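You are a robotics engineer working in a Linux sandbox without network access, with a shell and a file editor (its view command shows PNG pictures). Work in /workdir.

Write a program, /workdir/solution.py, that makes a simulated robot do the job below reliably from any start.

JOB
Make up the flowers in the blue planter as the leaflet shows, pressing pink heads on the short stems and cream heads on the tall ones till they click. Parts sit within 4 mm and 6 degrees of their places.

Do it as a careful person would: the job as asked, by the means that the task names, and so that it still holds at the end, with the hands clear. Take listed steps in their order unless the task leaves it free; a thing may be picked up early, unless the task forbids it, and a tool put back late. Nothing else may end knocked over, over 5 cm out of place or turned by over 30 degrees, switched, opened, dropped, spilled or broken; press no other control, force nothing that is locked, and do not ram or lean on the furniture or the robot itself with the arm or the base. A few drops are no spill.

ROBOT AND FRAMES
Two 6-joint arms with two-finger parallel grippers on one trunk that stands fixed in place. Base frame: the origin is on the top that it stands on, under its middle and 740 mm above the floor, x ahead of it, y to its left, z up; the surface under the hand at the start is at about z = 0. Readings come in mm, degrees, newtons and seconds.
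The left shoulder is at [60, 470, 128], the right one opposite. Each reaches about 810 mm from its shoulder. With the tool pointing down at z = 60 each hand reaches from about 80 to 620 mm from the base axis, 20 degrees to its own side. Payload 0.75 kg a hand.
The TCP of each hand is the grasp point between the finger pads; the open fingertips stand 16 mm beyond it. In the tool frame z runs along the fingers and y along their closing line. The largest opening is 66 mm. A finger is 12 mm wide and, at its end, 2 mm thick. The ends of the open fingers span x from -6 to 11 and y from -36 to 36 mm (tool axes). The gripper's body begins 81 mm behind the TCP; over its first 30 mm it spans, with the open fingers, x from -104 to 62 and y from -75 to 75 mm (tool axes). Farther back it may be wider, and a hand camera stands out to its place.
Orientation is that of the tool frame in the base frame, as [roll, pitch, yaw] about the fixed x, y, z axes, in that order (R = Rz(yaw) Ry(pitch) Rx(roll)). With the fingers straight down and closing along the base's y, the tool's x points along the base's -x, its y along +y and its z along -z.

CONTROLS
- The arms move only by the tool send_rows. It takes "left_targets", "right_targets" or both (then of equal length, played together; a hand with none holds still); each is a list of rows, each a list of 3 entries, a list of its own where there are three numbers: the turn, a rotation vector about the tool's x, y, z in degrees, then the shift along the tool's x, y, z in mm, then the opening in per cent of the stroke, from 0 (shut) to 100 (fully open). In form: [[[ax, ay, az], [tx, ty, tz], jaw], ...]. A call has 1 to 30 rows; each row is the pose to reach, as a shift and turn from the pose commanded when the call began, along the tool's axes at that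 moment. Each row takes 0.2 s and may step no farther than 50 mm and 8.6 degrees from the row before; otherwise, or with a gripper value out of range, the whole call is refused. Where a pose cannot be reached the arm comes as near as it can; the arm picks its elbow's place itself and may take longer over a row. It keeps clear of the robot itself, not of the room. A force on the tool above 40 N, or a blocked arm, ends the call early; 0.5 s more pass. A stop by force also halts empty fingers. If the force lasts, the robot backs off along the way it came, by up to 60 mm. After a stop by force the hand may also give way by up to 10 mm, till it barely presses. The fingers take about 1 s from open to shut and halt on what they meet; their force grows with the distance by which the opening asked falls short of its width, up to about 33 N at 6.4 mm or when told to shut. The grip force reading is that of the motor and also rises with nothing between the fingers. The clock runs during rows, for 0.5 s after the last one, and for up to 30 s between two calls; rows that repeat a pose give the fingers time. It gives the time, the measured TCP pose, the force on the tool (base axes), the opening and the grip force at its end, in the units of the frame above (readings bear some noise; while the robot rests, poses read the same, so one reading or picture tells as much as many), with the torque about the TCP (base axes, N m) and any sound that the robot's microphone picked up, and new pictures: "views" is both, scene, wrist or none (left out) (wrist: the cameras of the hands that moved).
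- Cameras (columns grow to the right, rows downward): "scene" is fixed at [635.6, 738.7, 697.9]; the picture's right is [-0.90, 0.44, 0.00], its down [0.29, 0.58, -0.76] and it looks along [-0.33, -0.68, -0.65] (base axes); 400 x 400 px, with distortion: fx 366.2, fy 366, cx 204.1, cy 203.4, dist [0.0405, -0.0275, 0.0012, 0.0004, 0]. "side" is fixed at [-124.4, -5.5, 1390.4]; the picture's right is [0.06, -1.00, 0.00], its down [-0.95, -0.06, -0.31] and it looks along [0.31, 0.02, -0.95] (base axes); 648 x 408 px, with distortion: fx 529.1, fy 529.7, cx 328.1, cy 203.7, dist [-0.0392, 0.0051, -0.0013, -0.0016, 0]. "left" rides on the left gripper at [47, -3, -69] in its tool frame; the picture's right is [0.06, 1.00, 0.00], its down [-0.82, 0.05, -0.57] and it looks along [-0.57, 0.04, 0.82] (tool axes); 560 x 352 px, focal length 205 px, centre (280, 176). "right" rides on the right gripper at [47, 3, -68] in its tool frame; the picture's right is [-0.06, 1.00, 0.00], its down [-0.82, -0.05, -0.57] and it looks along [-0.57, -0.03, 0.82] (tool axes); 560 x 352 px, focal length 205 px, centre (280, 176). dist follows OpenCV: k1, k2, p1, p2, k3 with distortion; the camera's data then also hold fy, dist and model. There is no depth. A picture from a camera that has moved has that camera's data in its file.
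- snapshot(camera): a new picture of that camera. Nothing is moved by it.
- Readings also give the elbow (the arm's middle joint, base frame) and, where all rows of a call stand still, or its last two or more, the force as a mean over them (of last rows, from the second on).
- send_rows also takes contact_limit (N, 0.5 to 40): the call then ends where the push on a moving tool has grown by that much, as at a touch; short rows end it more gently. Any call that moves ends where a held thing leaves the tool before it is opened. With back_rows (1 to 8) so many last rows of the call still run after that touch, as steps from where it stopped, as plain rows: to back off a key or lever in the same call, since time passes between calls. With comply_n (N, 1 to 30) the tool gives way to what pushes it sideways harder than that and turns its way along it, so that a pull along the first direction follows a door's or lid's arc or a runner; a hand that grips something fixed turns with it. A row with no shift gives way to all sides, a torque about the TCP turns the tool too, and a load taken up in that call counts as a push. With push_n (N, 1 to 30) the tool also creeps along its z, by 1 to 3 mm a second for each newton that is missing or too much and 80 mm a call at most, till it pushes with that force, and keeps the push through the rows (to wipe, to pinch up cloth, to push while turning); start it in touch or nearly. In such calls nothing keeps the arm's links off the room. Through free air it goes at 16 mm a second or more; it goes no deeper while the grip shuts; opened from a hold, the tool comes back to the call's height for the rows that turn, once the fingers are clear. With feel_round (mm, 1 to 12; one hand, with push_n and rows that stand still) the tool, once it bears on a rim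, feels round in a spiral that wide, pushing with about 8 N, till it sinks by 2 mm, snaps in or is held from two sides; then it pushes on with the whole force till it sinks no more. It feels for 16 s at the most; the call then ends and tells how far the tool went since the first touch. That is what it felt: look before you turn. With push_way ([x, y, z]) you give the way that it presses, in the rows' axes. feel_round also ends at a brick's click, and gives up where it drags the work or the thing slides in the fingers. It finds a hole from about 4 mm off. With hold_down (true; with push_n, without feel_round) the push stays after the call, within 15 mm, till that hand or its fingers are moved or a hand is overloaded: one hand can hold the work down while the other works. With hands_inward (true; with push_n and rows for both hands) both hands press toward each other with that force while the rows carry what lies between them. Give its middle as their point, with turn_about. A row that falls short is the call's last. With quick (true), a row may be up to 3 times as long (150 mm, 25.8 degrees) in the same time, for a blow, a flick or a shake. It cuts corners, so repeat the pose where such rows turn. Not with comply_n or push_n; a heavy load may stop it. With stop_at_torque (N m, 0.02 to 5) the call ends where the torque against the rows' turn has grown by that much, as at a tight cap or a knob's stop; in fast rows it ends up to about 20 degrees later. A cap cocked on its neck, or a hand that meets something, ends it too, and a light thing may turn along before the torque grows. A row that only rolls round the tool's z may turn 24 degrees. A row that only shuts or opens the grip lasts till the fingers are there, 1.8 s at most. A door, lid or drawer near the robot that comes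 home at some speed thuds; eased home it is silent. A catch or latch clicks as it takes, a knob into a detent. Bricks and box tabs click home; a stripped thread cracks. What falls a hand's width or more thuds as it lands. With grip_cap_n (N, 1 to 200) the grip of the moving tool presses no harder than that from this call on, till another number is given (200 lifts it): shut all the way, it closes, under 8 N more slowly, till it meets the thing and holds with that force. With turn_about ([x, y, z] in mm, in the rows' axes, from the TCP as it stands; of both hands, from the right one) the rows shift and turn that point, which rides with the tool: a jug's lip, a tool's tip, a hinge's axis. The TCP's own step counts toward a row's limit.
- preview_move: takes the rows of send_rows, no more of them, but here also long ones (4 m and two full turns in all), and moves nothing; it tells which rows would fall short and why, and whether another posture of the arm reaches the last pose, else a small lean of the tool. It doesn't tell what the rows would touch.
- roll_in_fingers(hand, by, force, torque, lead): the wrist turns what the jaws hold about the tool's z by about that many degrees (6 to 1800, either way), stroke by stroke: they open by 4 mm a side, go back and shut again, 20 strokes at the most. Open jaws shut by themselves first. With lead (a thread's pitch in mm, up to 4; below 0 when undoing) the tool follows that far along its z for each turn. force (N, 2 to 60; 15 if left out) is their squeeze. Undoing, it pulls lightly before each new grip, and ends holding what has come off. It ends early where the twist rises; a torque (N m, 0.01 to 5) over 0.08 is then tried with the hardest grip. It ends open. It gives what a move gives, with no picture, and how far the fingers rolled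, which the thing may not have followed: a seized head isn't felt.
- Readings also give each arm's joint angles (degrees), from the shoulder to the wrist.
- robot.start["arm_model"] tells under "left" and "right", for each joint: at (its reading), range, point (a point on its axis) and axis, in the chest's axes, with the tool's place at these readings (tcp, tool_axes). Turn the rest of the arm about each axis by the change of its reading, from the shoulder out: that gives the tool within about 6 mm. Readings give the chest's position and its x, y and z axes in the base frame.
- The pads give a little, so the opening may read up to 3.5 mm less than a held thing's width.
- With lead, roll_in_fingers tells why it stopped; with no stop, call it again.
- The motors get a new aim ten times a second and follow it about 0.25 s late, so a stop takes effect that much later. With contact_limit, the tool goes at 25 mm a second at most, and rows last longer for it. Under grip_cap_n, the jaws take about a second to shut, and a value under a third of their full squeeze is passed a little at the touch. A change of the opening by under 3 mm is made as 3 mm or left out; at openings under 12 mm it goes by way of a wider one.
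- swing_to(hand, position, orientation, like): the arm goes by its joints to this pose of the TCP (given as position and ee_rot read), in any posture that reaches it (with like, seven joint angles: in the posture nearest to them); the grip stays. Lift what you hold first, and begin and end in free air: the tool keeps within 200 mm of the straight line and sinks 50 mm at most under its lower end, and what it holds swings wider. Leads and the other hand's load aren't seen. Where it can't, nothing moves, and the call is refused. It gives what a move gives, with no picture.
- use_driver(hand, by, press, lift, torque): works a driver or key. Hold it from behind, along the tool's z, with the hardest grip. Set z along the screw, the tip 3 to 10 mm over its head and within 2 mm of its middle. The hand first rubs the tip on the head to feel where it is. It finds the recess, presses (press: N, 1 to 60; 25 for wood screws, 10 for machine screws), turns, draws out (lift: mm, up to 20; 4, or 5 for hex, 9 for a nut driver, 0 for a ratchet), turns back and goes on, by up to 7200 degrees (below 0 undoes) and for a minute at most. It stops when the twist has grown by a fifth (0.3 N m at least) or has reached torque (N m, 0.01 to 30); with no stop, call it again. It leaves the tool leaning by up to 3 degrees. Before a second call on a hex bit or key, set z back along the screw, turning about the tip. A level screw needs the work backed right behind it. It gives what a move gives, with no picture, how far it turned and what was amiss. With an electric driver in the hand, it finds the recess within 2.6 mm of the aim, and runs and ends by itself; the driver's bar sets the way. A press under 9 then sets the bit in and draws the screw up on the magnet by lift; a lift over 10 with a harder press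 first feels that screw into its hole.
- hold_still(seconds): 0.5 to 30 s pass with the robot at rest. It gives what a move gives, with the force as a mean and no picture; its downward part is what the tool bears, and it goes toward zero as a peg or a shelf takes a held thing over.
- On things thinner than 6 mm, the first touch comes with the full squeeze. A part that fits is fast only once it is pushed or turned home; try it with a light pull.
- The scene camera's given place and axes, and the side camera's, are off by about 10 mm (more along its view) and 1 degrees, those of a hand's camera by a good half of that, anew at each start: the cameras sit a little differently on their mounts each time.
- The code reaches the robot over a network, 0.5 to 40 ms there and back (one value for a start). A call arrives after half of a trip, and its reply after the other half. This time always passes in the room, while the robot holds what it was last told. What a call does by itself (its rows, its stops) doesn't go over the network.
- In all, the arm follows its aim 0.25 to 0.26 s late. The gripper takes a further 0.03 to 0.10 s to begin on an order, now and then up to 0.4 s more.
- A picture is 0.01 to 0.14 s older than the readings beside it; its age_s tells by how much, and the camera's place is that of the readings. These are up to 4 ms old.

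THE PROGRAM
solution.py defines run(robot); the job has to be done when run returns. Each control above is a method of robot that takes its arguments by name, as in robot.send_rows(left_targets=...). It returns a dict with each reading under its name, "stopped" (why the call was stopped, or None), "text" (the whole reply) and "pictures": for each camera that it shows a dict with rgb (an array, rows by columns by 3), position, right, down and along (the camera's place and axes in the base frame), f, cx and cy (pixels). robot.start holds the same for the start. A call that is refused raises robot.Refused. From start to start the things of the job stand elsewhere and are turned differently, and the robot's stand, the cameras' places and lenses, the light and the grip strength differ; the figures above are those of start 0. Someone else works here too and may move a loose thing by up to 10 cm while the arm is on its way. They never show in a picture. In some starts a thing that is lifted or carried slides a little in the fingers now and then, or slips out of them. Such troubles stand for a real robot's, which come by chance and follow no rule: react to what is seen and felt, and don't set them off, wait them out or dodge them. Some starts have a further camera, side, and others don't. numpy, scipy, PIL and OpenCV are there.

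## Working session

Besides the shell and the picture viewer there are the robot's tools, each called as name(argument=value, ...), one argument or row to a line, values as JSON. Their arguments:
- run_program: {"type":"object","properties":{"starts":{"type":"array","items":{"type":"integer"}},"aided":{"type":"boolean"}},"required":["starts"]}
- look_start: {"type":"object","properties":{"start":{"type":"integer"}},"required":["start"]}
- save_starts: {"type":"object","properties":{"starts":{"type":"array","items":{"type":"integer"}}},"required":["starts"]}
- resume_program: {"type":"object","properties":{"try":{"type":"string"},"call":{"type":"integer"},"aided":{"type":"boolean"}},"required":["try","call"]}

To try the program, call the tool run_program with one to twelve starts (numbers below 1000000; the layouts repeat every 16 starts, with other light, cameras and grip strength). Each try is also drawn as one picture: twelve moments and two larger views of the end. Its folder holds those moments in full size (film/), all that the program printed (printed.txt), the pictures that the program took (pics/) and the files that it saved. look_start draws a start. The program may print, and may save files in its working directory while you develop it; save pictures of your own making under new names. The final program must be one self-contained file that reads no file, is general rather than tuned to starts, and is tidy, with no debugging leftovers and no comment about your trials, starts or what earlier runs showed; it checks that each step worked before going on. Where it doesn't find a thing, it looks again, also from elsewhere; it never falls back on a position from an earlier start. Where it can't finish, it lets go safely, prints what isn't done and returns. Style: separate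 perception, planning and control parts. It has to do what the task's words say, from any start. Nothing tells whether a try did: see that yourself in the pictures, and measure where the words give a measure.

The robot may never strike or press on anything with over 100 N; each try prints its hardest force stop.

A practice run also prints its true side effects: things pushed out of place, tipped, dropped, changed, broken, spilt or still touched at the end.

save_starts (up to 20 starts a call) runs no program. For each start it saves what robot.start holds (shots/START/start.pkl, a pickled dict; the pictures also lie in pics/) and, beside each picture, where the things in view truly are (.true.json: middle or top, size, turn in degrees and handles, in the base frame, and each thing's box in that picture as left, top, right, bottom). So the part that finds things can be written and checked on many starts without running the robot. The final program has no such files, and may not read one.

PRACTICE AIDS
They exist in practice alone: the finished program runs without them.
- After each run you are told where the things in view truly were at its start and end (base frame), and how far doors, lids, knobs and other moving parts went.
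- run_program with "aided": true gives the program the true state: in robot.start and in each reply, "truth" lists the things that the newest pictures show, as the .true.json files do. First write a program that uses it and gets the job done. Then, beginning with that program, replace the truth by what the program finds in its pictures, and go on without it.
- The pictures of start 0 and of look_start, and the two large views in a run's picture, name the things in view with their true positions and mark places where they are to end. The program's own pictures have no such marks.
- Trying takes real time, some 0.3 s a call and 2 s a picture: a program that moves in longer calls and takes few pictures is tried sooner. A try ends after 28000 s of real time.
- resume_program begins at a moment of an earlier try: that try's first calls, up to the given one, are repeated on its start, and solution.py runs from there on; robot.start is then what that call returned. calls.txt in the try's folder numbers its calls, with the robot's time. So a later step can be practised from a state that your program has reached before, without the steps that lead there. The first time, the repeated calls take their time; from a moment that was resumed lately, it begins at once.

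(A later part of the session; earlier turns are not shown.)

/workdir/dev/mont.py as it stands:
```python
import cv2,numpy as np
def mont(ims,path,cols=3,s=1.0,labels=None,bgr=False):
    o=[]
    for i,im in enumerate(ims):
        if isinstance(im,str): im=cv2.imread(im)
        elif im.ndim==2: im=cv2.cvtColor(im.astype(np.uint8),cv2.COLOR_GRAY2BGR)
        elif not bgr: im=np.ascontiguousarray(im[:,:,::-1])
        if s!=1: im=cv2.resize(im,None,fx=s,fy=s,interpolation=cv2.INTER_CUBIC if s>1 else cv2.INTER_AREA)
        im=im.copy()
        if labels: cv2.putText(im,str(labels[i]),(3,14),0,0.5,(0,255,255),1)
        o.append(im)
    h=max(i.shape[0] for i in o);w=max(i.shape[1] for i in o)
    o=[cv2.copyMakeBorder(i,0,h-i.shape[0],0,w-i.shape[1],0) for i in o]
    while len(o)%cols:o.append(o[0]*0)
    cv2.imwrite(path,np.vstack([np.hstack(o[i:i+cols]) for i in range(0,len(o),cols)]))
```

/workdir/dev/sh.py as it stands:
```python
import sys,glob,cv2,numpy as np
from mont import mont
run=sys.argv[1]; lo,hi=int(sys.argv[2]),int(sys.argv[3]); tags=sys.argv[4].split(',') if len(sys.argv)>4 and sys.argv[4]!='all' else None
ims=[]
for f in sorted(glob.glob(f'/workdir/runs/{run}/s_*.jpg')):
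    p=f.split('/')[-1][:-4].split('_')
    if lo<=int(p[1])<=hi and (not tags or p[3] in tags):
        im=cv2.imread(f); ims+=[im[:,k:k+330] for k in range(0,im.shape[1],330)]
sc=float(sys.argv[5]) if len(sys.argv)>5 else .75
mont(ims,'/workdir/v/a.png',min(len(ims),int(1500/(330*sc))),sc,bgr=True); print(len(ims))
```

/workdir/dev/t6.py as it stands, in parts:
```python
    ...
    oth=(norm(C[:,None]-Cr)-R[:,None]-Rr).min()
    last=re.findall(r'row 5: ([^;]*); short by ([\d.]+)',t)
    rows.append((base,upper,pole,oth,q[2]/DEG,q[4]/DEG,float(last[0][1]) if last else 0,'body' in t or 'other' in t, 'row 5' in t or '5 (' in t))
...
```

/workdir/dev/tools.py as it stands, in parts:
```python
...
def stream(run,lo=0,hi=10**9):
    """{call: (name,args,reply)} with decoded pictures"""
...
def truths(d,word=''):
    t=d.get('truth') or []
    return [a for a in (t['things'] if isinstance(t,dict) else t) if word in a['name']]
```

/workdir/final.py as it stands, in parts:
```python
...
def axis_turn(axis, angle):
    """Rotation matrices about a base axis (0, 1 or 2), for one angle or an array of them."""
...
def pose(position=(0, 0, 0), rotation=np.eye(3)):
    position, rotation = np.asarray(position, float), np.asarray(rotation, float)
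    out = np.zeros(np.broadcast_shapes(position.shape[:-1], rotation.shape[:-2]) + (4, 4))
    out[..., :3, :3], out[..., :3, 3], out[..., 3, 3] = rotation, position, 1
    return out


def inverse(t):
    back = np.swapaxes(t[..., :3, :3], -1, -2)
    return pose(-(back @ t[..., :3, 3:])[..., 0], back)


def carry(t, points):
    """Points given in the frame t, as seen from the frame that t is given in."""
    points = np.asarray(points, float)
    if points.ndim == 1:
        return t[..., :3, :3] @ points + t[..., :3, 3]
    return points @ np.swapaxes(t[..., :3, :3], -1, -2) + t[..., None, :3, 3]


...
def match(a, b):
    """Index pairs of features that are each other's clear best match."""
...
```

View /workdir/v/a.png

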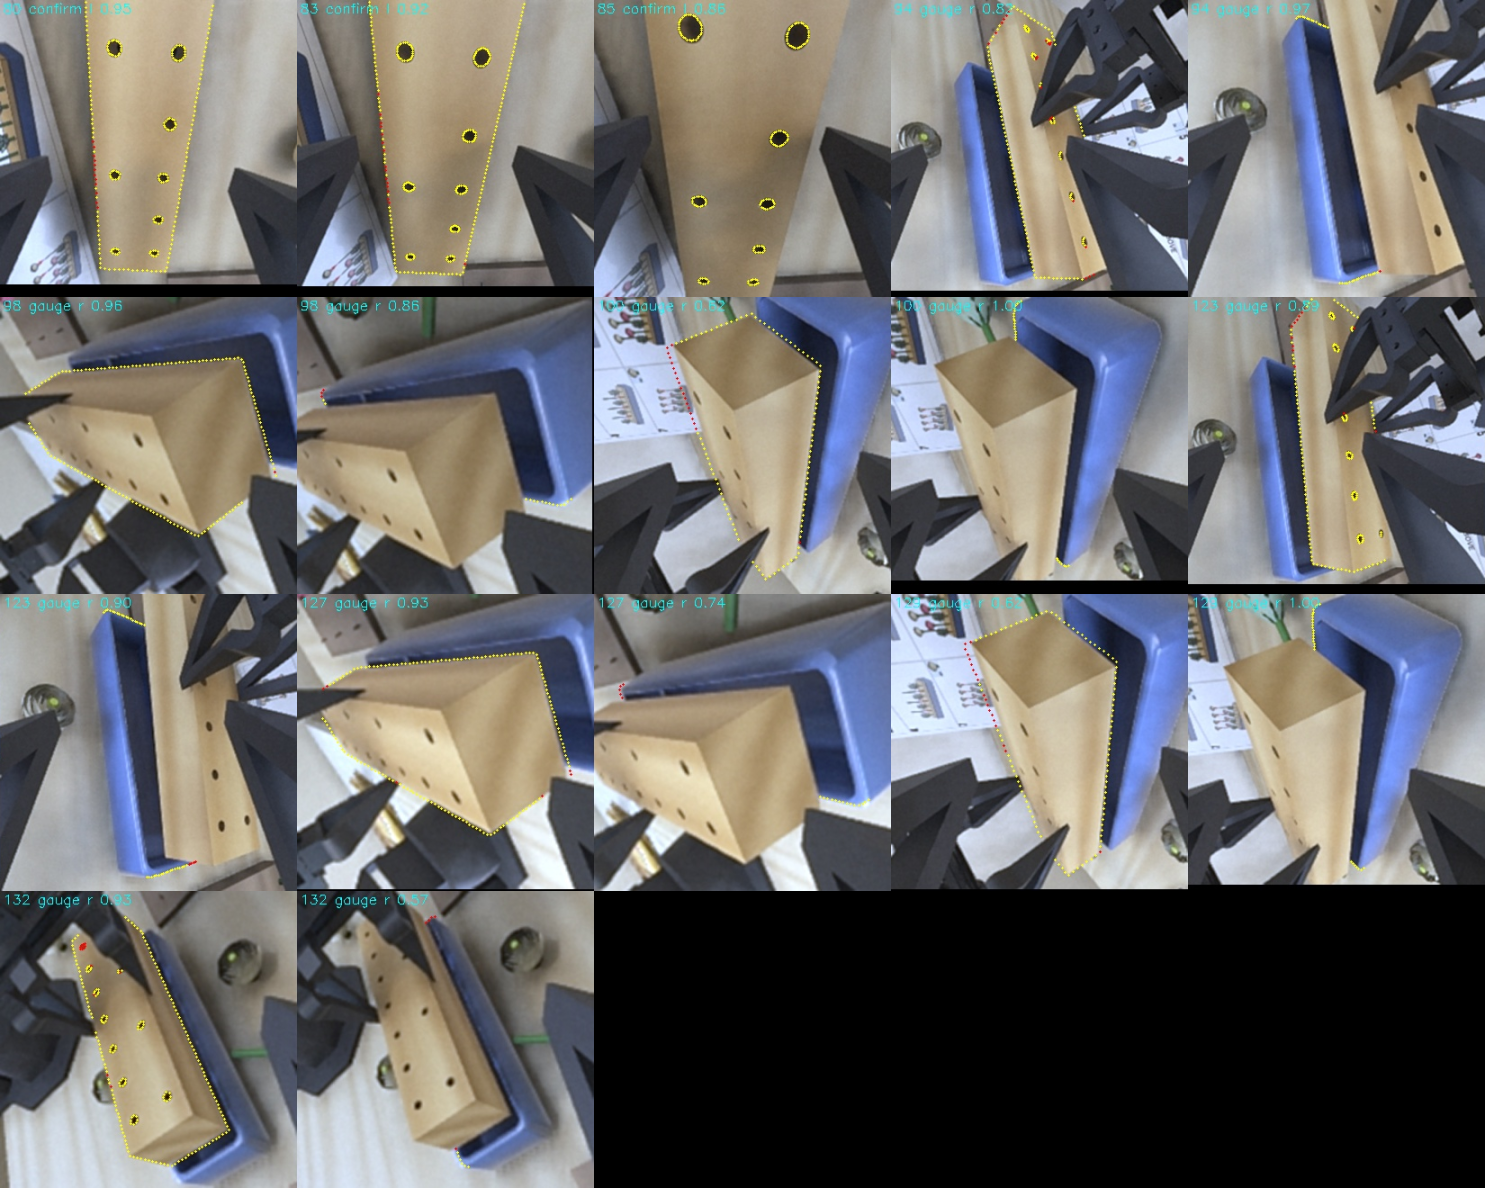

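```bash
cd /workdir; awk '$1>=100 && $1<=190' runs/030_start17/out.txt | grep -v "   off\|move \|creep" | cut -c1-420; cd dev; python - <<'E'
from tools import *
S=stream('030_start17',112,190)
for c,(n,k,r) in S.items():
    if n=='snapshot' or not (118<=c<=131 or 145<=c<=156 or 174<=c<=187): continue
    b,p=truths(r,'block'),truths(r,'planter')
    if not b or not p: continue
    F=inverse(pose(p[0]['centre'],axis_turn(2,p[0]['yaw']*DEG)))
    print(c,n[:5],r.get('left_position'),r.get('left_force'),carry(F,np.array(b[0]['centre'],float)).round(1),b[0]['yaw']-p[0]['yaw'],b[0]['tilt'],p[0]['centre'])
E
```

```text
122 feeling at 1.25 [0.8 1.5 1.3]
125    ! send_rows {'stopped': 'stopped in row 3 (left hand): it sank and bears again, or is held from two sides; the commanded pose is now the measured one', 'the left tool went since the first touch': [-0.6, -1.4, -14.8]}
129 depth 15.31
130 SETBACK the block did not go into its place
130 HOLD block left 4.7  
133 viewpoint right [ 151. -149.  139.]
134 gauge [0.64 183 0.96] [0.93 52 0.93]
134    goal [227.8 118.1  39.9] change [-0.6 -3.2 -3.3] sd 3.84 tilt [-1.  -8.1]
138 viewpoint right [-116. -202.   99.]
139 gauge [0.66 182 0.69] [0.96 29 0.93]
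139    goal [229.1 117.   40.7] change [ 1.2 -1.2  0.8] sd 1.16 tilt [-0.4  2.3]
148 feeling at 0.24 [0.4 1.2 0.2]
151    ! send_rows {'stopped': 'stopped in row 3 (left hand): it sank and bears again, or is held from two sides; the commanded pose is now the measured one', 'the left tool went since the first touch': [-5.1, 0.8, -17.3]}
154 depth 18.25
155 SETBACK the block did not go into its place
155 HOLD block left 7.4  
159 viewpoint right [ 148. -149.  145.]
160 gauge [0.57 159 0.59] [0.97 36 0.99]
160    goal [229.7 124.7  45.3] change [0.9 2.7 2.1] sd 3.77 tilt [0.8 1.4]
164 viewpoint right [-140. -243.  120.]
165 gauge [0.93 160 1] [1 17 0.99]
165    goal [226.4 127.8  42.6] change [-3.4  3.2 -2.7] sd 1.18 tilt [1.3 1.5]
178 feeling at 2.72 [-0.6 -0.   2.7]
181    ! send_rows {'stopped': 'stopped in row 3 (left hand): it sank and bears again, or is held from two sides; the commanded pose is now the measured one', 'the left tool went since the first touch': [2.2, -3.0, -31.9]}
185 depth 33.81
188 shows block 0.85 118 [-2.5 -1.5 -2.6]
188 STEP sprig 0 t=323 cpu=25 mb=446
188 PICK sprig [ 112. -208.   27.] right 0.1 0.8  
118 send_ [230.7, 135.2, 92.6] [-0.7, -7.6, 8.9] [ 0.  0. 43.] -1.0 1 [227.0, 124.0, 22.0]
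119 send_ [230.7, 135.2, 92.6] [-0.8, -7.5, 8.7] [ 0.  0. 43.] -1.0 1 [227.0, 124.0, 22.0]
120 send_ [230.7, 135.3, 92.6] [-0.9, -8.5, 10.4] [ 0.  0. 43.] -1.0 2 [227.0, 124.0, 22.0]
121 send_ [230.6, 135.3, 92.6] [-2.2, -7.0, 12.5] [ 0.  0. 43.] -1.0 1 [227.0, 124.0, 22.0]
122 send_ [230.6, 135.4, 92.5] [-2.6, -7.5, 13.7] [ 0.  0. 43.] -1.0 1 [227.0, 124.0, 22.0]
123 send_ [234.7, 142.2, 94.0] [-1.3, -3.6, -1.8] [-7.8  3.6 45. ] -1.0 2 [227.0, 125.0, 22.0]
124 send_ [234.8, 142.4, 94.1] [0.6, -3.1, 1.3] [-7.8  3.6 45. ] -2.0 2 [227.0, 125.0, 22.0]
125 send_ [234.3, 141.2, 79.4] [0.5, -2.0, 2.7] [-9.4  1.2 30. ] -1.0 9 [228.0, 125.0, 22.0]
126 swing [234.3, 141.2, 79.4] [-0.5, -1.0, -3.2] [-9.4  1.2 30. ] -1.0 9 [228.0, 125.0, 22.0]
127 send_ [234.3, 141.2, 79.4] [1.4, -3.7, 5.0] [-9.4  1.2 30. ] -1.0 9 [228.0, 125.0, 22.0]
128 send_ [234.2, 141.3, 79.3] [-0.9, 2.7, 13.2] [-9.4  1.2 30. ] -1.0 9 [228.0, 125.0, 22.0]
129 send_ [234.1, 141.3, 79.2] [-3.0, 7.3, 20.4] [-9.4  1.2 30. ] -1.0 9 [228.0, 125.0, 22.0]
130 send_ [232.8, 143.6, 125.1] [-0.2, -0.6, -7.0] [-12.2  -0.5  76. ] 0.0 10 [227.0, 125.0, 22.0]
131 send_ [233.5, 142.9, 127.5] [0.3, -1.6, -6.1] [-11.4   0.6  79. ] 0.0 10 [227.0, 125.0, 22.0]
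145 send_ [231.4, 136.6, 93.6] [-1.5, 2.7, -2.4] [-0.4  2.  45. ] 0.0 1 [227.0, 125.0, 22.0]
146 send_ [231.6, 136.2, 92.1] [-1.2, 2.9, -2.5] [-0.4  2.  44. ] 0.0 1 [227.0, 125.0, 22.0]
147 send_ [231.8, 135.8, 91.8] [-2.2, 3.3, -1.4] [ 0.6  2.2 44. ] 0.0 1 [227.0, 125.0, 22.0]
148 send_ [231.9, 134.9, 92.0] [-3.1, 4.7, 3.6] [ 1.5  2.4 44. ] 0.0 1 [227.0, 125.0, 22.0]
149 send_ [232.0, 136.2, 92.4] [0.2, -0.6, -6.4] [-0.4  2.  44. ] 0.0 1 [227.0, 125.0, 22.0]
150 send_ [232.0, 137.2, 92.8] [-0.5, -0.7, -3.4] [-1.4  1.7 44. ] 0.0 1 [227.0, 125.0, 22.0]
151 send_ [227.2, 137.7, 74.8] [1.0, -2.8, 2.3] [-1.7 -1.4 27. ] 0.0 7 [226.0, 127.0, 22.0]
152 swing [227.2, 137.7, 74.8] [0.9, -1.5, -3.8] [-1.7 -1.4 27. ] 0.0 7 [226.0, 127.0, 22.0]
153 send_ [227.2, 137.7, 74.8] [1.4, -1.1, 1.4] [-1.7 -1.4 27. ] 0.0 7 [226.0, 127.0, 22.0]
154 send_ [227.2, 137.7, 74.7] [-1.0, 5.9, 13.9] [-1.7 -1.4 27. ] 0.0 7 [226.0, 127.0, 22.0]
155 send_ [226.5, 139.4, 123.9] [0.0, -0.8, -6.9] [-2.  -0.4 76. ] 0.0 8 [224.0, 129.0, 22.0]
156 send_ [226.9, 138.7, 126.0] [1.0, -0.9, -5.9] [-1.2  0.8 78. ] 0.0 7 [224.0, 129.0, 22.0]
174 send_ [226.0, 125.8, 94.3] [0.9, -0.1, 0.9] [ 1.7  1.4 45. ] 181.0 1 [224.0, 129.0, 22.0]
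175 send_ [225.9, 125.7, 93.6] [0.8, 0.6, 0.0] [ 0.8  1.2 44. ] 181.0 1 [224.0, 129.0, 22.0]
176 send_ [226.1, 126.2, 92.9] [0.8, 2.5, 0.0] [ 0.8  1.2 43. ] 181.0 1 [224.0, 129.0, 22.0]
177 send_ [226.1, 126.3, 92.5] [-0.5, 1.6, 3.7] [ 0.8  1.2 43. ] 181.0 1 [224.0, 129.0, 22.0]
178 send_ [226.1, 126.3, 92.2] [-0.5, 0.4, 8.1] [ 0.8  1.2 43. ] 181.0 1 [224.0, 129.0, 22.0]
179 send_ [223.3, 125.7, 93.4] [0.6, 0.1, -6.0] [ 2.4 -1.5 44. ] 181.0 1 [224.0, 129.0, 22.0]
180 send_ [222.9, 125.6, 93.3] [0.6, -1.2, -3.2] [ 2.6 -2.5 43. ] 181.0 1 [224.0, 129.0, 22.0]
181 send_ [224.8, 122.8, 61.3] [-0.3, -1.8, 2.3] [ 1.   0.2 12. ] 180.0 1 [223.0, 126.0, 22.0]
182 swing [224.8, 122.7, 61.3] [-1.1, 1.1, -1.5] [ 1.   0.2 12. ] 180.0 1 [223.0, 126.0, 22.0]
183 send_ [224.8, 122.8, 61.4] [0.2, 0.3, -0.4] [ 1.   0.2 12. ] 180.0 1 [223.0, 126.0, 22.0]
184 send_ [224.8, 122.8, 61.3] [0.2, -0.3, 7.3] [ 1.   0.2 12. ] 180.0 1 [223.0, 126.0, 22.0]
185 send_ [224.8, 122.8, 61.2] [-1.3, -0.2, 15.7] [ 1.   0.2 11. ] 180.0 1 [223.0, 126.0, 22.0]
186 send_ [223.4, 122.7, 61.3] [-1.3, -0.9, 4.1] [ 1.2 -0.8 11. ] 180.0 0 [223.0, 126.0, 22.0]
187 send_ [219.7, 99.4, 106.7] [-1.8, 5.3, -1.1] [ 1.2 -0.8 11. ] 180.0 0 [223.0, 126.0, 22.0]
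```

```bash
cd /workdir; awk '$1>=575 && $1<=655' runs/030_start19/out.txt | grep -v "   off\|move \|creep" | cut -c1-200; cd dev; python sh.py 030_start19 598 634 all .6
```

```text
577 confirm pink head 0.69 149 [ 2.2  0.5 -1.2] [ 0.8 -1.5  0. ]
580 confirm pink head 0.56 198 [ 0.49 -0.01 -0.44] [ 1.9 -3.6 -0. ]
582 confirm pink head 0.55 243 [ 0.36  0.28 -0.3 ] [ 1.1 -5.7 -0. ]
586 closed 41 33 [ 16.3  -0.1 -19.1] [-0.5   0.01  0.87]
587 HOLD pink head left 6.6 handover 
592 handover 0.59 92 [-2.1  1.2  0.9] [ 0.05  0.03 -0.33]
594 handover 0.62 114 [ 1.8 -2.7 -0. ] [ 0.03 -0.01  0.24]
600 closed 41 33 [15.7 -0.  26.4] [-0.5   0.   -0.87]
604 HOLD pink head right 1.1  
607 viewpoint left [-115.   67.   25.]
608 gauge None [1 52 0.97]
609 viewpoint left [-42. 156.  27.]
610 gauge None [1 38 0.94]
611 viewpoint left [-133.    1.   25.]
612 gauge None [1 51 0.96]
614 viewpoint left [115.  67.  25.]
615 gauge None [0.99 64 0.97]
616 viewpoint left [ 68. 116.   3.]
617 gauge None [0.95 32 0.97]
618 SETBACK the pink head and its place cannot be seen well
618 HOLD pink head right 1.1  
621 viewpoint left [-95.  95.  25.]
622 gauge None [1 60 0.97]
624 viewpoint left [-133.   -1.   24.]
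625 gauge None [0.98 52 0.96]
627 viewpoint left [114.  66.  24.]
628 gauge None [0.99 63 0.97]
629 viewpoint left [ -0. 134.  24.]
630 gauge None [0.93 50 0.96]
631 viewpoint left [ 67. 116.   5.]
632 gauge None [0.92 34 0.97]
633 SETBACK the pink head and its place cannot be seen well
633 HOLD pink head right 1.2  
636 viewpoint left [-94.  95.  25.]
637 gauge None [1 58 0.97]
639 viewpoint left [-133.    0.   25.]
640 gauge None [0.96 52 0.96]
642 viewpoint left [115.  68.  24.]
643 gauge [0.63 96 0.13] [1 62 0.97]
643    goal [261.3  68.5 143.3] change [-0.19  0.54  0.52] sd 3.7 tilt [-1.3  0.9]
646 gauge None [1 61 0.97]
647 viewpoint left [  0. 136.   4.]
648 gauge None [0.9 38 0.96]
649 viewpoint left [-58. 100.  73.]
650 gauge None [1 45 0.96]
651 SETBACK the pink head and its place cannot be seen well
651 HOLD pink head right 2  
655 viewpoint left [-115.   67.   26.]
20
```

View /workdir/v/a.png

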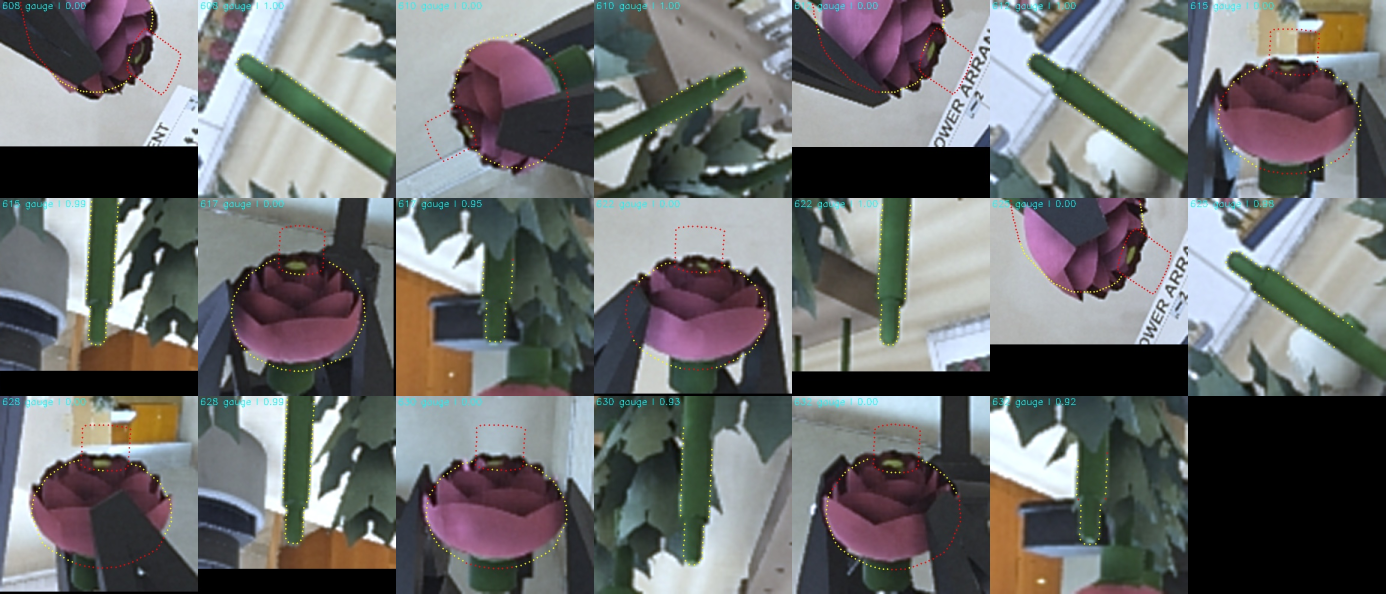

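```bash
cd /workdir; grep -n "PICK pink" runs/030_start19/out.txt; grep -h "confirm .* head" runs/030_*/out.txt | awk '{print $3,$5}' | sort | awk '{k=$1" "int($2*10)/10; c[k]++} END{for(k in c)print k,c[k]}' | sort | tr '\n' ';'; cd dev; python sh.py 030_start19 570 596 all .8; sed -n 1,128p ../src/e_find.py
```

```text
429:470 PICK pink head [182. 241.  20.] left 0 0.8  
483:518 PICK pink head [432. 338.  31.] left 0.8 1.3  
545:573 PICK pink head [606. 285.  31.] left 1.3 7.6 handover 
1426:1237 PICK pink head [379. -12.  22.] right 1.4 8.1 handover 
1488:1301 PICK pink head [441.  90.  21.] left 0.7 5.4  
cream 0.2 4;cream 0.3 6;cream 0.4 8;cream 0.5 11;cream 0.6 13;cream 0.7 14;cream 0.8 16;cream 0.9 13;pink 0 1;pink 0.5 2;pink 0.6 4;pink 0.7 4;pink 0.8 19;pink 0.9 33;pink 1 1;6
from d_fit import *
# ======================================================================================
# Perception: finding the parts
# ======================================================================================

LEAST_AGREEMENT = 0.35


def open_mask(view):
    """One where neither the fingers nor an arm are in the camera's way, else zero."""
    mask = clear_mask(view).astype(np.uint8)
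    for hand, model in view.models.items():
        centres, radii = model.balls(view.joints[hand], view.openings[hand])
        first = HAND_BALLS if hand == view.hand else 0
        for pixel, depth, radius in zip(*view.project(centres[first:]), radii[first:]):
            if depth > radius and np.abs(pixel).max() < 2000:
                size = 1.1 * radius * view.focal / depth * np.sqrt(norm(view.local_rays(pixel)))
                cv2.circle(mask, pixel.astype(int), int(size + 2), 0, -1)
    return mask


class Evidence:
    """Tells for points in space by how many pictures a colour is borne out there, less those that deny it."""

    NEUTRAL, SCALE = 70, 200.0

    def __init__(self, views):
        self.views, self.maps = views, {}
        for view in views:
            mask = open_mask(view)
            for colour in ('stalk', 'leaf', 'pink', 'cream', 'oak', 'blue'):
                amount = (self.SCALE * COLOURS[colour](*tints(view))).astype(np.uint8)
                self.maps.setdefault(colour, []).append(np.where(mask, amount, np.uint8(self.NEUTRAL)))
            view.cache.pop('tints')

    def support(self, colour, points, slack=0, shown=None):
        """slack widens the colour by so many pixels; shown(eye) tells which points a camera can see."""
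        flat = np.zeros(((points.size // 1500 + 1) * 500, 3), np.float32)
        flat[:points.size // 3] = points.reshape(-1, 3)
        total = np.zeros(points.shape[:-1], np.float32)
        for view, image in zip(self.views, self.maps[colour]):
            if slack:
                image = cv2.dilate(image, np.ones((2 * slack + 1, 2 * slack + 1), np.uint8))
            x, y, depth = cv2.split(cv2.transform(flat.reshape(-1, 500, 3), inverse(view.camera)[:3]))
            scale = np.float32(view.focal) / np.maximum(depth, np.float32(1e-3))
            amount = cv2.remap(image, x * scale + np.float32(view.centre[0]), y * scale + np.float32(view.centre[1]),
                               cv2.INTER_LINEAR, borderValue=self.NEUTRAL)
            vote = (amount - np.float32(self.NEUTRAL)) * np.minimum(scale * 2.3, 1) ** 2 * (depth > 40)
            total += vote.ravel()[:total.size].reshape(total.shape) * (1 if shown is None else shown(view.eye))
        return total / self.SCALE

    def peaks(self, colour, low, high, least):
        """Points of a 3 mm lattice with at least this support."""
        coarse = lattice(low, high, 9.0).reshape(-1, 3)
        coarse = coarse[self.support(colour, coarse, 4) > least]
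        fine = (coarse[:, None] + lattice([-3] * 3, [3] * 3, 3.0).reshape(-1, 3)).reshape(-1, 3)
        return fine[self.support(colour, fine) > least]

    def explain(self, thing):
        """Makes the pixels that a known thing covers count neither for nor against anything else."""
        for k, view in enumerate(self.views):
            for piece in SHAPES[thing.kind]:
                pixels, depth = view.project(carry(thing.frame, piece.corners))
                if depth.min() > 20:
                    hull = cv2.convexHull(pixels.astype(np.float32)).round().astype(np.int32)
                    for images in self.maps.values():
                        cv2.fillConvexPoly(images[k], hull, self.NEUTRAL)
                        cv2.polylines(images[k], [hull], True, self.NEUTRAL, 4)


def fit_thing(thing, views, reach, slack=1.0, screens=()):
    """Fits a loose thing to the views that see it best; slack scales how far it may be off."""
    def closeness(view):
        pixel, depth = view.project(thing.middle)
        return (depth > 30) * sample(clear_mask(view), pixel[None, None])[0, 0] / norm(view.eye - thing.middle)

    spread = {'planter': [4, 4, 1, 0.2, 0.2, 2], 'block': [4, 4, 2, 1, 1, 2]}.get(thing.kind, [3, 3, 3, 4, 4, 0.1])
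    above = -np.inf
    if thing.kind == 'planter':
        above = thing.at(35)[2]
    elif 'stem' in thing.kind and thing.axis[2] > 0.95:
        above = thing.at(55)[2]
    best = sorted(views, key=closeness, reverse=True)[:10]
    return Fit(SHAPES[thing.kind], thing.frame, best, slack * np.array(spread),
               (0, 0, LENGTH[thing.kind] / 2), thing.frame[:3, :3], above=above, screens=screens).run(reach)


def best_fit(kind, frames, views, reach, slack):
    fit = max((fit_thing(Thing(kind, frame), views, reach, slack) for frame in frames), key=lambda f: f.agreement)
    return Thing(kind, fit.frame).settled(), fit.agreement


def find_box(evidence, kind, low, high, foot=0.0):
    """The planter or the block, as the patch of its colour and size; None if there is none."""
    colour, size, level = ('blue', PLANTER_SIZE, 36) if kind == 'planter' else ('oak', BLOCK_SIZE, 46)
    spots = lattice([*low[:2], foot + level], [*high[:2], foot + level], 4.0)[:, :, 0]
    support = np.clip(evidence.support(colour, spots), -2, 2)
    found = []
    for angle in np.arange(0, 180, 4) * DEG:
        local = np.abs(lattice([-160, -160, 0], [160, 160, 0], 4.0)[:, :, 0] @ axis_turn(2, angle))
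        outside = (local - size / 2)[..., :2].max(2)
        kernel = (outside < 0) - 0.6 * ((outside > 8) & (outside < 24))
        score = cv2.filter2D(support, -1, kernel / (outside < 0).sum(), borderType=cv2.BORDER_CONSTANT)
        found.append((score.max(), angle, spots.reshape(-1, 3)[score.argmax()] - level * UP))
    score, angle, centre = max(found, key=lambda entry: entry[0])
    if score < 0.7:
        return None
    frames = [pose(centre + shift * heading(angle), axis_turn(2, angle + flip))
              for shift in (0, -14, 14, -28, 28) for flip in (0, np.pi)[:1 + (kind == 'block')]]
    thing, agreement = best_fit(kind, frames, evidence.views, 10, 1.5)
    return thing if agreement > 0.25 else None


def trace_line(evidence, point):
    """The green line through a point: a point on it, its direction, and its two ends from there."""
    ways = sphere_directions(700)
    way = ways[evidence.support('stalk', point + ways[:, None] * np.arange(-6, 43, 4)[:, None]).sum(1).argmax()]
    along = np.arange(-201, 202, 3.0)
    for _ in range(3):
        across = lattice([-4, -4, 0], [4, 4, 0], 2.0).reshape(-1, 3) @ turn_between(UP, way).T
        spots = point + along[:, None, None] * way + across
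        support = evidence.support('stalk', spots)
        summed = np.cumsum(support.max(1) - 0.3 * support[len(along) // 2].max())
        first, last = summed[:len(along) // 2].argmin() + 1, len(along) // 2 + summed[len(along) // 2:].argmax()
        spots, weight = spots[first:last + 1].reshape(-1, 3), np.maximum(support[first:last + 1].ravel(), 1e-3) ** 2
        ends = point + along[[first, last], None] * way
        if along[last] - along[first] < 30:
            break
```

View /workdir/v/a.png

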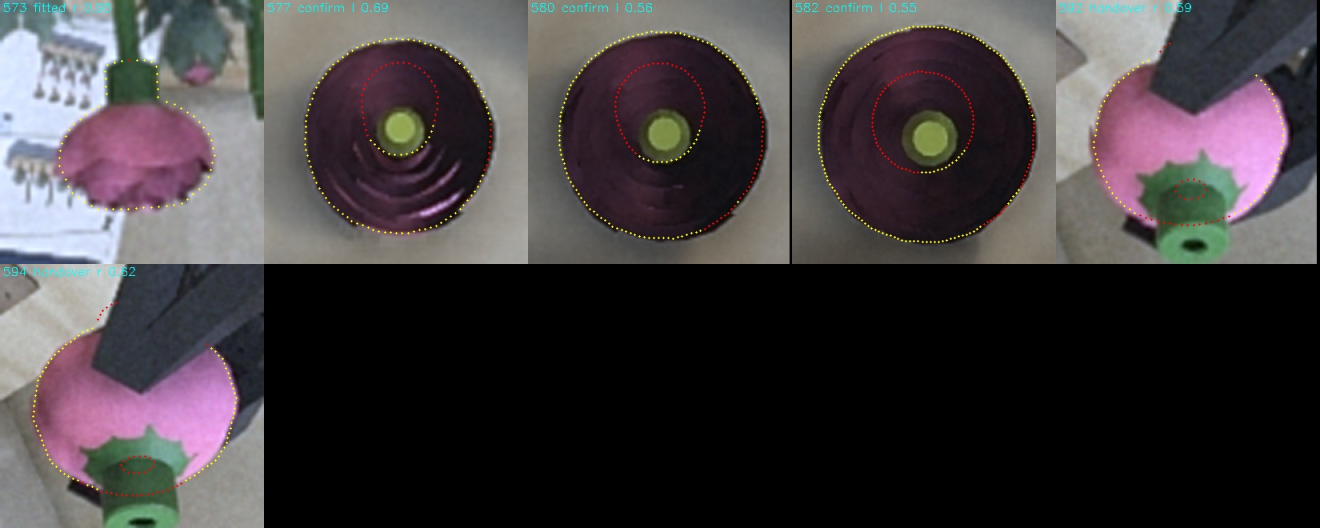

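```bash
cd /workdir; cat src/d_fit.py
```

```text
from c_calib import *
# ======================================================================================
# Perception: colours, and fitting a part's outline to pictures
# ======================================================================================


def ramp(value, low, high):
    return np.clip((value - low) / (high - low), 0, 1)


def sample(image, pixels):
    """The image's values at a table of pixels; zero outside it."""
    return cv2.remap(image, pixels.astype(np.float32), None, cv2.INTER_LINEAR)


def clear_mask(view):
    """One where the camera sees past its own fingers, else zero."""
    if 'clear' not in view.cache:
        mask = np.ones((view.height, view.width), np.uint8)
        for side in (-1, 1):
            cuts = [[[x, side * (view.openings[view.hand] / 2 + y), z] for x in (low, high) for y in (inner, outer)]
                    for z, low, high, inner, outer in np.vstack([[16.5, -3, 9, 0, 2], FINGER])]
            pixels = view.project(carry(view.tool, cuts))[0].astype(np.int32)
            for pair in zip(pixels, pixels[1:]):
                cv2.fillConvexPoly(mask, cv2.convexHull(np.vstack(pair)), 0)
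        view.cache['clear'] = cv2.erode(mask, np.ones((3, 3), np.uint8), borderValue=0).astype(np.float32)
    return view.cache['clear']


def measure_table_colour(views):
    """The median colour of the work area, which is mostly bare table, in one camera's pictures."""
    spots = np.stack(np.meshgrid(np.arange(0, 520, 13), np.arange(-520, 520, 13), 0), -1)[:, :, 0]
    seen = []
    for view in views:
        pixels = view.project(spots)[0]
        seen.append(sample(view.rgb, pixels)[sample(clear_mask(view), pixels) == 1])
    return np.maximum(np.median(np.vstack(seen), 0), 1)


def tints(view):
    """Brightness, greenness and coolness of each pixel, all relative to the table."""
    if 'tints' not in view.cache:
        smooth = cv2.GaussianBlur(view.rgb.astype(np.float32), (0, 0), 0.6)
        red, green, blue = cv2.split(np.log(smooth / view.model.table_colour.astype(np.float32) + 0.06))
        view.cache['tints'] = green, 1.45 * green - red - 0.45 * blue, blue - 0.55 * green - 0.45 * red
    return view.cache['tints']


def standing_out(light):
    """How much brighter or darker each pixel is than its wider surroundings."""
    small = np.clip(128 + 64 * light[::4, ::4], 0, 255).astype(np.uint8)
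    return light - (cv2.resize(cv2.medianBlur(small, 25), light.shape[::-1]) - np.float32(128)) / 64


COLOURS = {
    'green': lambda light, green, cool: np.clip(green / 0.4, -0.1, 1.3),
    'stalk': lambda light, green, cool: ramp(green, 0.08, 0.2) * ramp(green - 0.8 * cool, 0.14, 0.28),
    'leaf': lambda light, green, cool: ramp(green, 0.07, 0.14) * ramp(0.8 * cool - green, -0.4, -0.22),
    'yellow': lambda light, green, cool: ramp(green, 0.08, 0.2) * np.minimum(np.exp(light), 1.3),
    'pink': lambda light, green, cool: ramp(-green, 0.08, 0.4),
    'cream': lambda light, green, cool: ramp(np.abs(standing_out(light) + 0.05), 0.12, 0.3) * ramp(green, -0.3, -0.15),
    'pale': lambda light, green, cool: ramp(-np.abs(green), -0.25, -0.12) * ramp(light, -1.3, -0.9),
    'blue': lambda light, green, cool: ramp(cool, 0.2, 0.4) * ramp(light, -1.6, -1.2),
    'oak': lambda light, green, cool: ramp(-cool, 0.04, 0.16) * ramp(-np.abs(green), -0.2, -0.1),
    'dark': lambda light, green, cool: ramp(cv2.dilate(light, np.ones((9, 9))) - light, 0.15, 1.0),
}


def colour_map(view, colour):
    if colour not in view.cache:
        view.cache[colour] = COLOURS[colour](*tints(view))
    return view.cache[colour]


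def outline(view, frame, shape, above=-np.inf, screens=(), spacing=2.0):
    """For each coloured piece: points of its visible outline, their pixels and outward normals."""
    hulls = []
    for piece in shape:
        corners = carry(frame, piece.corners)
        pixels, depth = view.project(corners)
        facing = unit(view.eye - corners.mean(0)) @ frame[:3, 2]
        if piece.colour is None:
            corners, pixels, depth = corners[depth > 15], pixels[depth > 15], depth[depth > 15]
        if len(depth) > 2 and depth.min() > 15 and (facing > 0.35 or not piece.mark):
            order = cv2.convexHull(pixels.astype(np.float32), returnPoints=False)[:, 0]
            sides = pixels[np.roll(order, -1)] - pixels[order]
            hulls.append((piece, corners[order], pixels[order], depth[order], sides,
                          unit(sides)[:, ::-1] * [1, -1], norm(corners.mean(0) - view.eye)))
    for piece, corners, pixels, depth, sides, normals, distance in hulls:
        if piece.colour is None:
            continue
        reached = np.r_[0, np.cumsum(norm(sides))]
        at = np.linspace(0, reached[-1], int(np.clip(reached[-1] / spacing, 8, 1500)), endpoint=False) + 1e-3
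        k = np.searchsorted(reached[1:-1], at)
        share = ((at - reached[k]) / norm(sides)[k])[:, None]
        spots, after = pixels[k] + share * sides[k], (k + 1) % len(pixels)
        share = share / (share + (1 - share) * (depth[after] / depth[k])[:, None])
        points = corners[k] + share * (corners[after] - corners[k])
        shown = (sample(clear_mask(view), spots[None])[0] == 1) & (points[:, 2] > above)
        shown &= np.cumsum(shown) % (1 + shown.sum() // 200) == 0
        for other, _, its_pixels, _, _, its_normals, its_distance in hulls:
            hides = other.colour in (piece.colour, None) or its_distance < distance or other.colour == 'green'
            if hides and other is not piece and not other.mark and not piece.mark:
                shown &= ((spots[:, None] - its_pixels) * its_normals).sum(2).max(1) > 1
        if screens and shown.any():
            shown[shown] = in_sight(view.eye, points[shown], screens)
        if shown.any():
            yield piece, points[shown], spots[shown], normals[k][shown]


def find_edges(view, colour, pixels, normals, reach):
    """How far along each normal the colour ends, and how clearly (0 to 1)."""
    steps = np.arange(-np.ceil(reach) - 2, np.ceil(reach) + 2.1, 0.5)
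    line = pixels[:, None] + steps[:, None] * normals[:, None]
    amount, clear = sample(colour_map(view, colour), line), sample(clear_mask(view), line)
    rgb = sample(view.rgb, line).astype(float)
    drop = amount[:, :-6] - amount[:, 6:]
    if colour == 'pale':
        drop = amount[:, :-6] * norm(np.log((rgb[:, :-6] + 20) / (rgb[:, 6:] + 20))) / 0.4
    drop = np.clip(drop, 0, 1) * (clear[:, :-6] * clear[:, 6:] == 1)
    change, steps = norm(rgb[:, 4:-2] - rgb[:, 2:-4]), steps[3:-3]
    best = (drop * np.sqrt(change) / (1 + (steps / reach) ** 2)).argmax(1)
    near = (np.abs(steps - steps[best, None]) < 1.1) * (change ** 3 + 1e-6)
    return near @ steps / near.sum(1), ramp(drop[np.arange(len(best)), best], 0.15, 0.5)


class Fit:
    """A part's frame, fitted so that its outline lies on the edges in the pictures.

    spread tells how far it may shift (mm) and turn (degrees) about the pivot, along the given axes.
    With a carrier (a pose) the frame and the axes are given relative to that.
    Only what lies above the given level, and behind none of the screens (solids), counts.
    """

    SWELL = 0.6  # By so many pixels, blur may push the whole outline out or in.

    def __init__(self, shape, frame, views, spread, pivot=(0, 0, 0), axes=np.eye(3), carrier=np.eye(4),
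                 above=-np.inf, screens=()):
        self.shape, self.views, self.carrier, self.screens = shape, views, carrier, screens
        self.first, self.axes, self.pivot, self.above = frame, axes, carry(frame, pivot), above
        self.spread = np.array(spread, float) * [1, 1, 1, DEG, DEG, DEG]
        self.frame, self.moved = frame, np.zeros(6)
        self.agreement, self.doubt = 0.0, np.diag(self.spread ** 2)
        self.hits, self.heights, self.endwise = np.zeros((3, 0))

    def run(self, reach=6.0):
        """Edges are first sought within reach (mm), then ever nearer."""
        while True:
            self.step(reach)
            if reach < 0.8:
                return self
            reach *= 0.55

    def step(self, reach):
        frame, axes, found = self.carrier @ self.frame, self.carrier[:3, :3] @ self.axes, []
        pivot = carry(self.carrier, self.pivot + self.axes @ self.moved[:3])
        for view in self.views:
            for piece, points, pixels, normals in outline(view, frame, self.shape, self.above, self.screens):
                depth = view.project(points)[1]
                span = np.clip(reach * view.focal / depth.mean(), 1.5, 30)
                miss, clearness = find_edges(view, piece.colour, pixels, normals, span)
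                noise = np.hypot(0.7 * span, piece.roughness * view.focal / depth)
                away = -(normals * (pixels - view.centre)).sum(1)
                slope = np.c_[view.focal * normals, away] / depth[:, None] @ view.camera[:3, :3].T
                found.append((np.c_[slope @ axes, np.cross(points - pivot, slope) @ axes] * self.spread, miss,
                              clearness / (1 + (1.6 * miss / span) ** 2) ** 2 / noise ** 2,
                              clearness * (np.abs(miss) < 1.5), carry(inverse(frame), points)[:, 2],
                              (unit(slope) @ frame[:3, 2]) ** 2))
        if not found:
            self.agreement, (self.hits, self.heights, self.endwise) = 0.0, np.zeros((3, 0))
            return
        rows, misses, weights, self.hits, self.heights, self.endwise = map(np.concatenate, zip(*found))
        rows = np.c_[rows, np.full(len(rows), self.SWELL)]
        doubt = np.linalg.inv(rows.T @ (rows * weights[:, None]) + np.eye(7))[:6]
        self.moved += self.spread * (doubt @ (rows.T @ (weights * misses) - np.r_[self.moved / self.spread, 0]))
        spin = turn(self.axes @ self.moved[3:])
        self.frame = pose(self.pivot + self.axes @ self.moved[:3] - spin @ self.pivot, spin) @ self.first
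        self.agreement = self.hits.mean()
        self.doubt = doubt[:, :6] * np.outer(self.spread, self.spread)

    def end_seen(self, height):
        """How well (0 to 1) the pictures bear out that the part ends at this height."""
        weight = self.endwise * (np.abs(self.heights - height) < 2.5)
        return weight @ self.hits / (weight.sum() + 0.1)

    def doubt_at(self, point):
        """The covariance of a point of the part, along the axes that its frame is given in."""
        lever = carry(self.frame, point) - self.pivot - self.axes @ self.moved[:3]
        slope = np.c_[self.axes, np.cross(self.axes.T, lever).T]
        return slope @ self.doubt @ slope.T
```

```bash
cd /workdir; for r in 22 28 19; do echo == $r; grep -E "PICK cream|confirm cream|found|SETBACK.*cream" runs/030_start$r/out.txt | cut -c1-260; done; cd dev; cat > low.py <<'E'
"""low.py RUNNO word tag max: overlays whose logged agreement is below max"""
import sys,glob,cv2,re
from mont import mont
ims=[]
for d in sorted(glob.glob(f'/workdir/runs/{sys.argv[1]}*')):
    for l in open(d+'/out.txt'):
        m=re.match(r'(\d+) '+sys.argv[2]+r' ([\d.]+)',l)
        if m and float(m[2])<float(sys.argv[4]):
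            for f in glob.glob(f'{d}/s_{int(m[1]):04d}_*_{sys.argv[3]}.jpg'):
                im=cv2.imread(f)[:,:330].copy(); cv2.putText(im,d.split('/')[-1],(3,320),0,.6,(0,255,255)); ims.append(im)
mont(ims,'/workdir/v/a.png',min(len(ims),7),.65,bgr=True); print(len(ims))
E
python low.py 030 "confirm cream head" confirm .56
```

```text
== 22
824 PICK cream head [361. 587.  20.] left 0 0.9  
827 confirm cream head 0.66 103 [-0.7 -0.2 -1.1] [0.36 0.38 0.  ]
830 confirm cream head 0.69 135 [-0.1 -0.1 -1.1] [0.46 0.58 0.  ]
832 confirm cream head 0.65 160 [ 0.2 -0.1 -1.4] [0.6 1.1 0. ]
877 PICK cream head [463. 194.  20.] left 0.4 0.8  
881 confirm cream head 0.83 114 [0.37 0.07 0.34] [-0.23  0.45  0.  ]
884 confirm cream head 0.79 157 [-0.1  0.1  1.2] [0.6 1.2 0. ]
886 confirm cream head 0.71 175 [0.04 0.   0.19] [0.1  0.91 0.  ]
931 PICK cream head [373. 251.  22.] left 0.9 4.3  
936 confirm cream head 0.43 102 [ 0.3  1.8 -0.6] [-1.9 -0.6 -0. ]
939 confirm cream head 0.3 145 [-0.07  0.24 -0.74] [ 0.31 -0.88  0.  ]
941 SETBACK the cream head is not where it was
957 found [[cream head [209. 351.  18.] [-0. -0. -1.]] [cream head [375. 249.  22.] [ 0.   -0.99 -0.15]]]
957 PICK cream head [375. 249.  22.] left 5 6.5  
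959 confirm cream head 0.51 111 [ 0.88 -0.17 -0.45] [-0.9 -1.5  0. ]
962 confirm cream head 0.51 147 [0.97 0.34 0.62] [ 0.01  0.15 -0.  ]
964 confirm cream head 0.5 176 [1.  0.  0.3] [-1.5 -1.1  0. ]
1004 PICK cream head [209. 351.  18.] left 1.6 9.7 handover 
1008 confirm cream head 0.37 137 [3.5 1.7 0.3] [-0.8  0.  -0. ]
1011 confirm cream head 0.33 169 [ 0.9  0.6 -1.1] [0.8 1.1 0. ]
1013 SETBACK the cream head is not where it was
1030 found [[cream head [211. 352.  21.] [-0.03  0.31 -0.95]]]
1030 PICK cream head [211. 352.  21.] left 0.8 9 handover 
1032 confirm cream head 0.33 127 [-2.  -1.3  0.8] [1.5 1.7 0. ]
1032 SETBACK the cream head is not where it was
1048 found [[cream head [157. 273.  21.] [-0.25  0.21 -0.95]]]
1048 PICK cream head [157. 273.  21.] left 0.8 9.1 handover 
1051 confirm cream head 0.21 135 [-0.18 -0.35 -0.56] [0.96 0.28 0.  ]
1051 SETBACK the cream head is not where it was
1068 found [[cream head [160. 271.  18.] [-0. -0. -1.]]]
1068 PICK cream head [160. 271.  18.] left 1.7 9.8 handover 
1070 confirm cream head 0.56 135 [0.12 0.99 0.32] [ 0.1 -1.  -0. ]
1073 confirm cream head 0.5 173 [-0.    0.7  -0.16] [-0.2 -1.1  0. ]
1075 confirm cream head 0.46 195 [ 0.19  0.4  -0.79] [-0.38 -0.1  -0.  ]
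1123 SETBACK the cream head missed its stem
== 28
212 found [[planter [189. -29.  24.] [0. 0. 1.]] [pink head [350.  30.  21.] [0. 0. 1.]] [cream head [150. 220.  20.] [0. 0. 1.]] [pink head [ 71. 190.  21.] [0. 0. 1.]]]
428 found [[planter [188. -29.  24.] [0. 0. 1.]] [pink head [422. -39.  20.] [0. 0. 1.]] [pink head [350.  32.  20.] [0. 0. 1.]]]
443 found [[pink head [ 71. 190.  20.] [0. 0. 1.]] [cream head [150. 219.  20.] [0. 0. 1.]] [cream head [ 93. 317.  20.] [0. 0. 1.]]]
457 found [[short stem [ 304. -375.   72.] [-0. -0.  1.]] [short stem [ 309. -309.   71.] [ 0.01 -0.    1.  ]] [short stem [ 313. -244.   72.] [0.02 0.01 1.  ]] [tall stem [ 374. -218.   94.] [ 0.03 -0.03  1.  ]] [tall stem [ 368. -283.   93.] [ 0.04 -0.04  1.
473 found []
489 found [[pink head [350.  32.  20.] [0. 0. 1.]] [cream head [438.  76.  21.] [ 0.57 -0.82 -0.04]] [pink head [422. -40.  20.] [0. 0. 1.]]]
505 found [[cream head [438.  76.  21.] [ 0.57 -0.82 -0.04]] [cream head [473. 237.  20.] [0. 0. 1.]]]
521 found [[short stem [ 309. -309.   71.] [ 0.01 -0.    1.  ]] [short stem [ 313. -244.   72.] [0.02 0.01 1.  ]] [tall stem [ 369. -283.   95.] [ 0.03 -0.04  1.  ]] [tall stem [ 374. -218.   95.] [ 0.03 -0.03  1.  ]] [tall stem [ 360. -411.   89.] [0.16 0.16 
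535 found []
1043 found [[tall stem [ 374. -218.   95.] [ 0.03 -0.03  1.  ]] [tall stem [ 358. -415.   95.] [ 0.03 -0.02  1.  ]] [tall stem [ 369. -284.   94.] [ 0.03 -0.03  1.  ]]]
1175 PICK cream head [150. 219.  20.] left 0 0.3  
1178 confirm cream head 0.95 117 [ 1.3 -0.1  1.6] [0.51 0.09 0.  ]
1181 confirm cream head 0.98 149 [ 0.2 -0.5  1.9] [1.4 0.4 0. ]
1183 confirm cream head 0.87 181 [-0.11 -0.32 -0.24] [ 1.7 -0.1  0. ]
1232 PICK cream head [ 93. 317.  20.] left 0 0.5  
1236 confirm cream head 0.96 118 [ 0.9 -0.1  1.6] [-0.22 -0.45  0.  ]
1239 confirm cream head 0.91 152 [0.1 0.  1.2] [-1.2  0.1 -0. ]
1241 confirm cream head 0.89 180 [-0.03 -0.02  0.37] [-0.72  0.16  0.  ]
1290 PICK cream head [473. 237.  20.] left 0.3 1.3  
1293 confirm cream head 0.48 106 [-0.36  0.93 -0.88] [0.18 0.53 0.  ]
1296 confirm cream head 0.5 137 [-0.08 -0.23 -0.72] [ 0.35  0.03 -0.  ]
1298 confirm cream head 0.47 162 [ 0.2 -0.2 -1.6] [ 0.14 -0.11 -0.  ]
1351 PICK cream head [438.  76.  21.] left 4.1 9.3 handover 
1355 confirm cream head 0.53 127 [ 1.  -0.4 -1.4] [-0.  1.  0.]
1358 confirm cream head 0.37 164 [-0.5 -0.4 -1.7] [-0.1   0.06  0.  ]
1360 confirm cream head 0.24 201 [ 0.01 -0.76 -0.67] [ 0.18  0.47 -0.  ]
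1362 SETBACK the cream head is not where it was
1379 found [[cream head [438.  76.  21.] [ 0.57 -0.82 -0.03]]]
1379 PICK cream head [438.  76.  21.] right 6.7 10.1  
1381 confirm cream head 0.52 97 [ 0.75 -0.47  0.55] [1.6 0.2 0. ]
1384 confirm cream head 0.26 139 [0.09 0.11 0.04] [0.91 0.42 0.  ]
1386 SETBACK the cream head is not where it was
1406 found [[cream head [438.  76.  21.] [ 0.54 -0.84 -0.07]]]
1406 PICK cream head [438.  76.  21.] left 4.9 10.6 handover 
1409 confirm cream head 0.61 97 [ 1.3 -1.5  2.1] [-1.  -0.9  0. ]
1412 confirm cream head 0.55 121 [0.4 0.4 1.2] [ 0.91 -0.26  0.  ]
1414 confirm cream head 0.42 142 [-0.08  0.1   0.34] [ 0.17 -0.8  -0.  ]
1577 found [[planter [187. -31.  24.] [0. 0. 1.]]]
1592 found []
1607 found []
1624 found []
1640 found []
1656 found []
1671 found []
1683 found []
== 19
945 PICK cream head [198. 341.  20.] left 0 1  
948 confirm cream head 0.69 108 [-0.48 -0.84 -0.46] [-0.59  0.72  0.  ]
951 confirm cream head 0.64 140 [-0.41  0.01 -0.25] [-0.62  0.39 -0.  ]
953 confirm cream head 0.68 172 [ 0.5   0.22 -0.44] [-1.3  0.5  0. ]
1006 PICK cream head [563. 357.  21.] left 0.5 1.1  
1011 confirm cream head 0.76 118 [-0.4  0.2  1.1] [ 0.63 -0.45  0.  ]
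1014 confirm cream head 0.82 162 [0.1 0.  2.1] [1.4 1.2 0. ]
1016 confirm cream head 0.68 192 [ 0.27 -0.14 -0.14] [ 0.88  0.26 -0.  ]
1065 PICK cream head [527. 237.  21.] left 0.6 0.9  
1068 confirm cream head 0.7 117 [-0.33  0.05  0.91] [ 1.3  0.8 -0. ]
1071 confirm cream head 0.71 156 [-0.1  0.4  1.6] [-0.5  1.3 -0. ]
1073 confirm cream head 0.58 188 [ 0.08  0.04 -0.22] [ 0.07  0.75 -0.  ]
1122 PICK cream head [403.  79.  22.] right 1.2 6.4 handover 
1126 confirm cream head 0.39 127 [-0.12 -0.22 -0.95] [-1.6 -0.2 -0. ]
1129 confirm cream head 0.25 171 [-0.85  0.14 -0.85] [-1.  -0.3 -0. ]
1131 SETBACK the cream head is not where it was
1149 found [[planter [224.   7.  23.] [0. 0. 1.]] [pink head [379. -12.  22.] [ 0.07 -0.59 -0.81]] [cream head [402.  77.  22.] [ 0.06  0.89 -0.45]]]
1149 PICK cream head [402.  77.  22.] right 2.9 8 handover 
1151 confirm cream head 0.66 113 [0.36 0.42 0.6 ] [ 3.8 -2.1  0. ]
1154 confirm cream head 0.45 141 [ 0.5 -0.7  1.6] [ 0.4 -2.7  0. ]
1156 confirm cream head 0.42 163 [ 0.8 -0.1  1.1] [-0.2 -5.1 -0. ]
1169 SETBACK the cream head has slipped in the fingers
27
```

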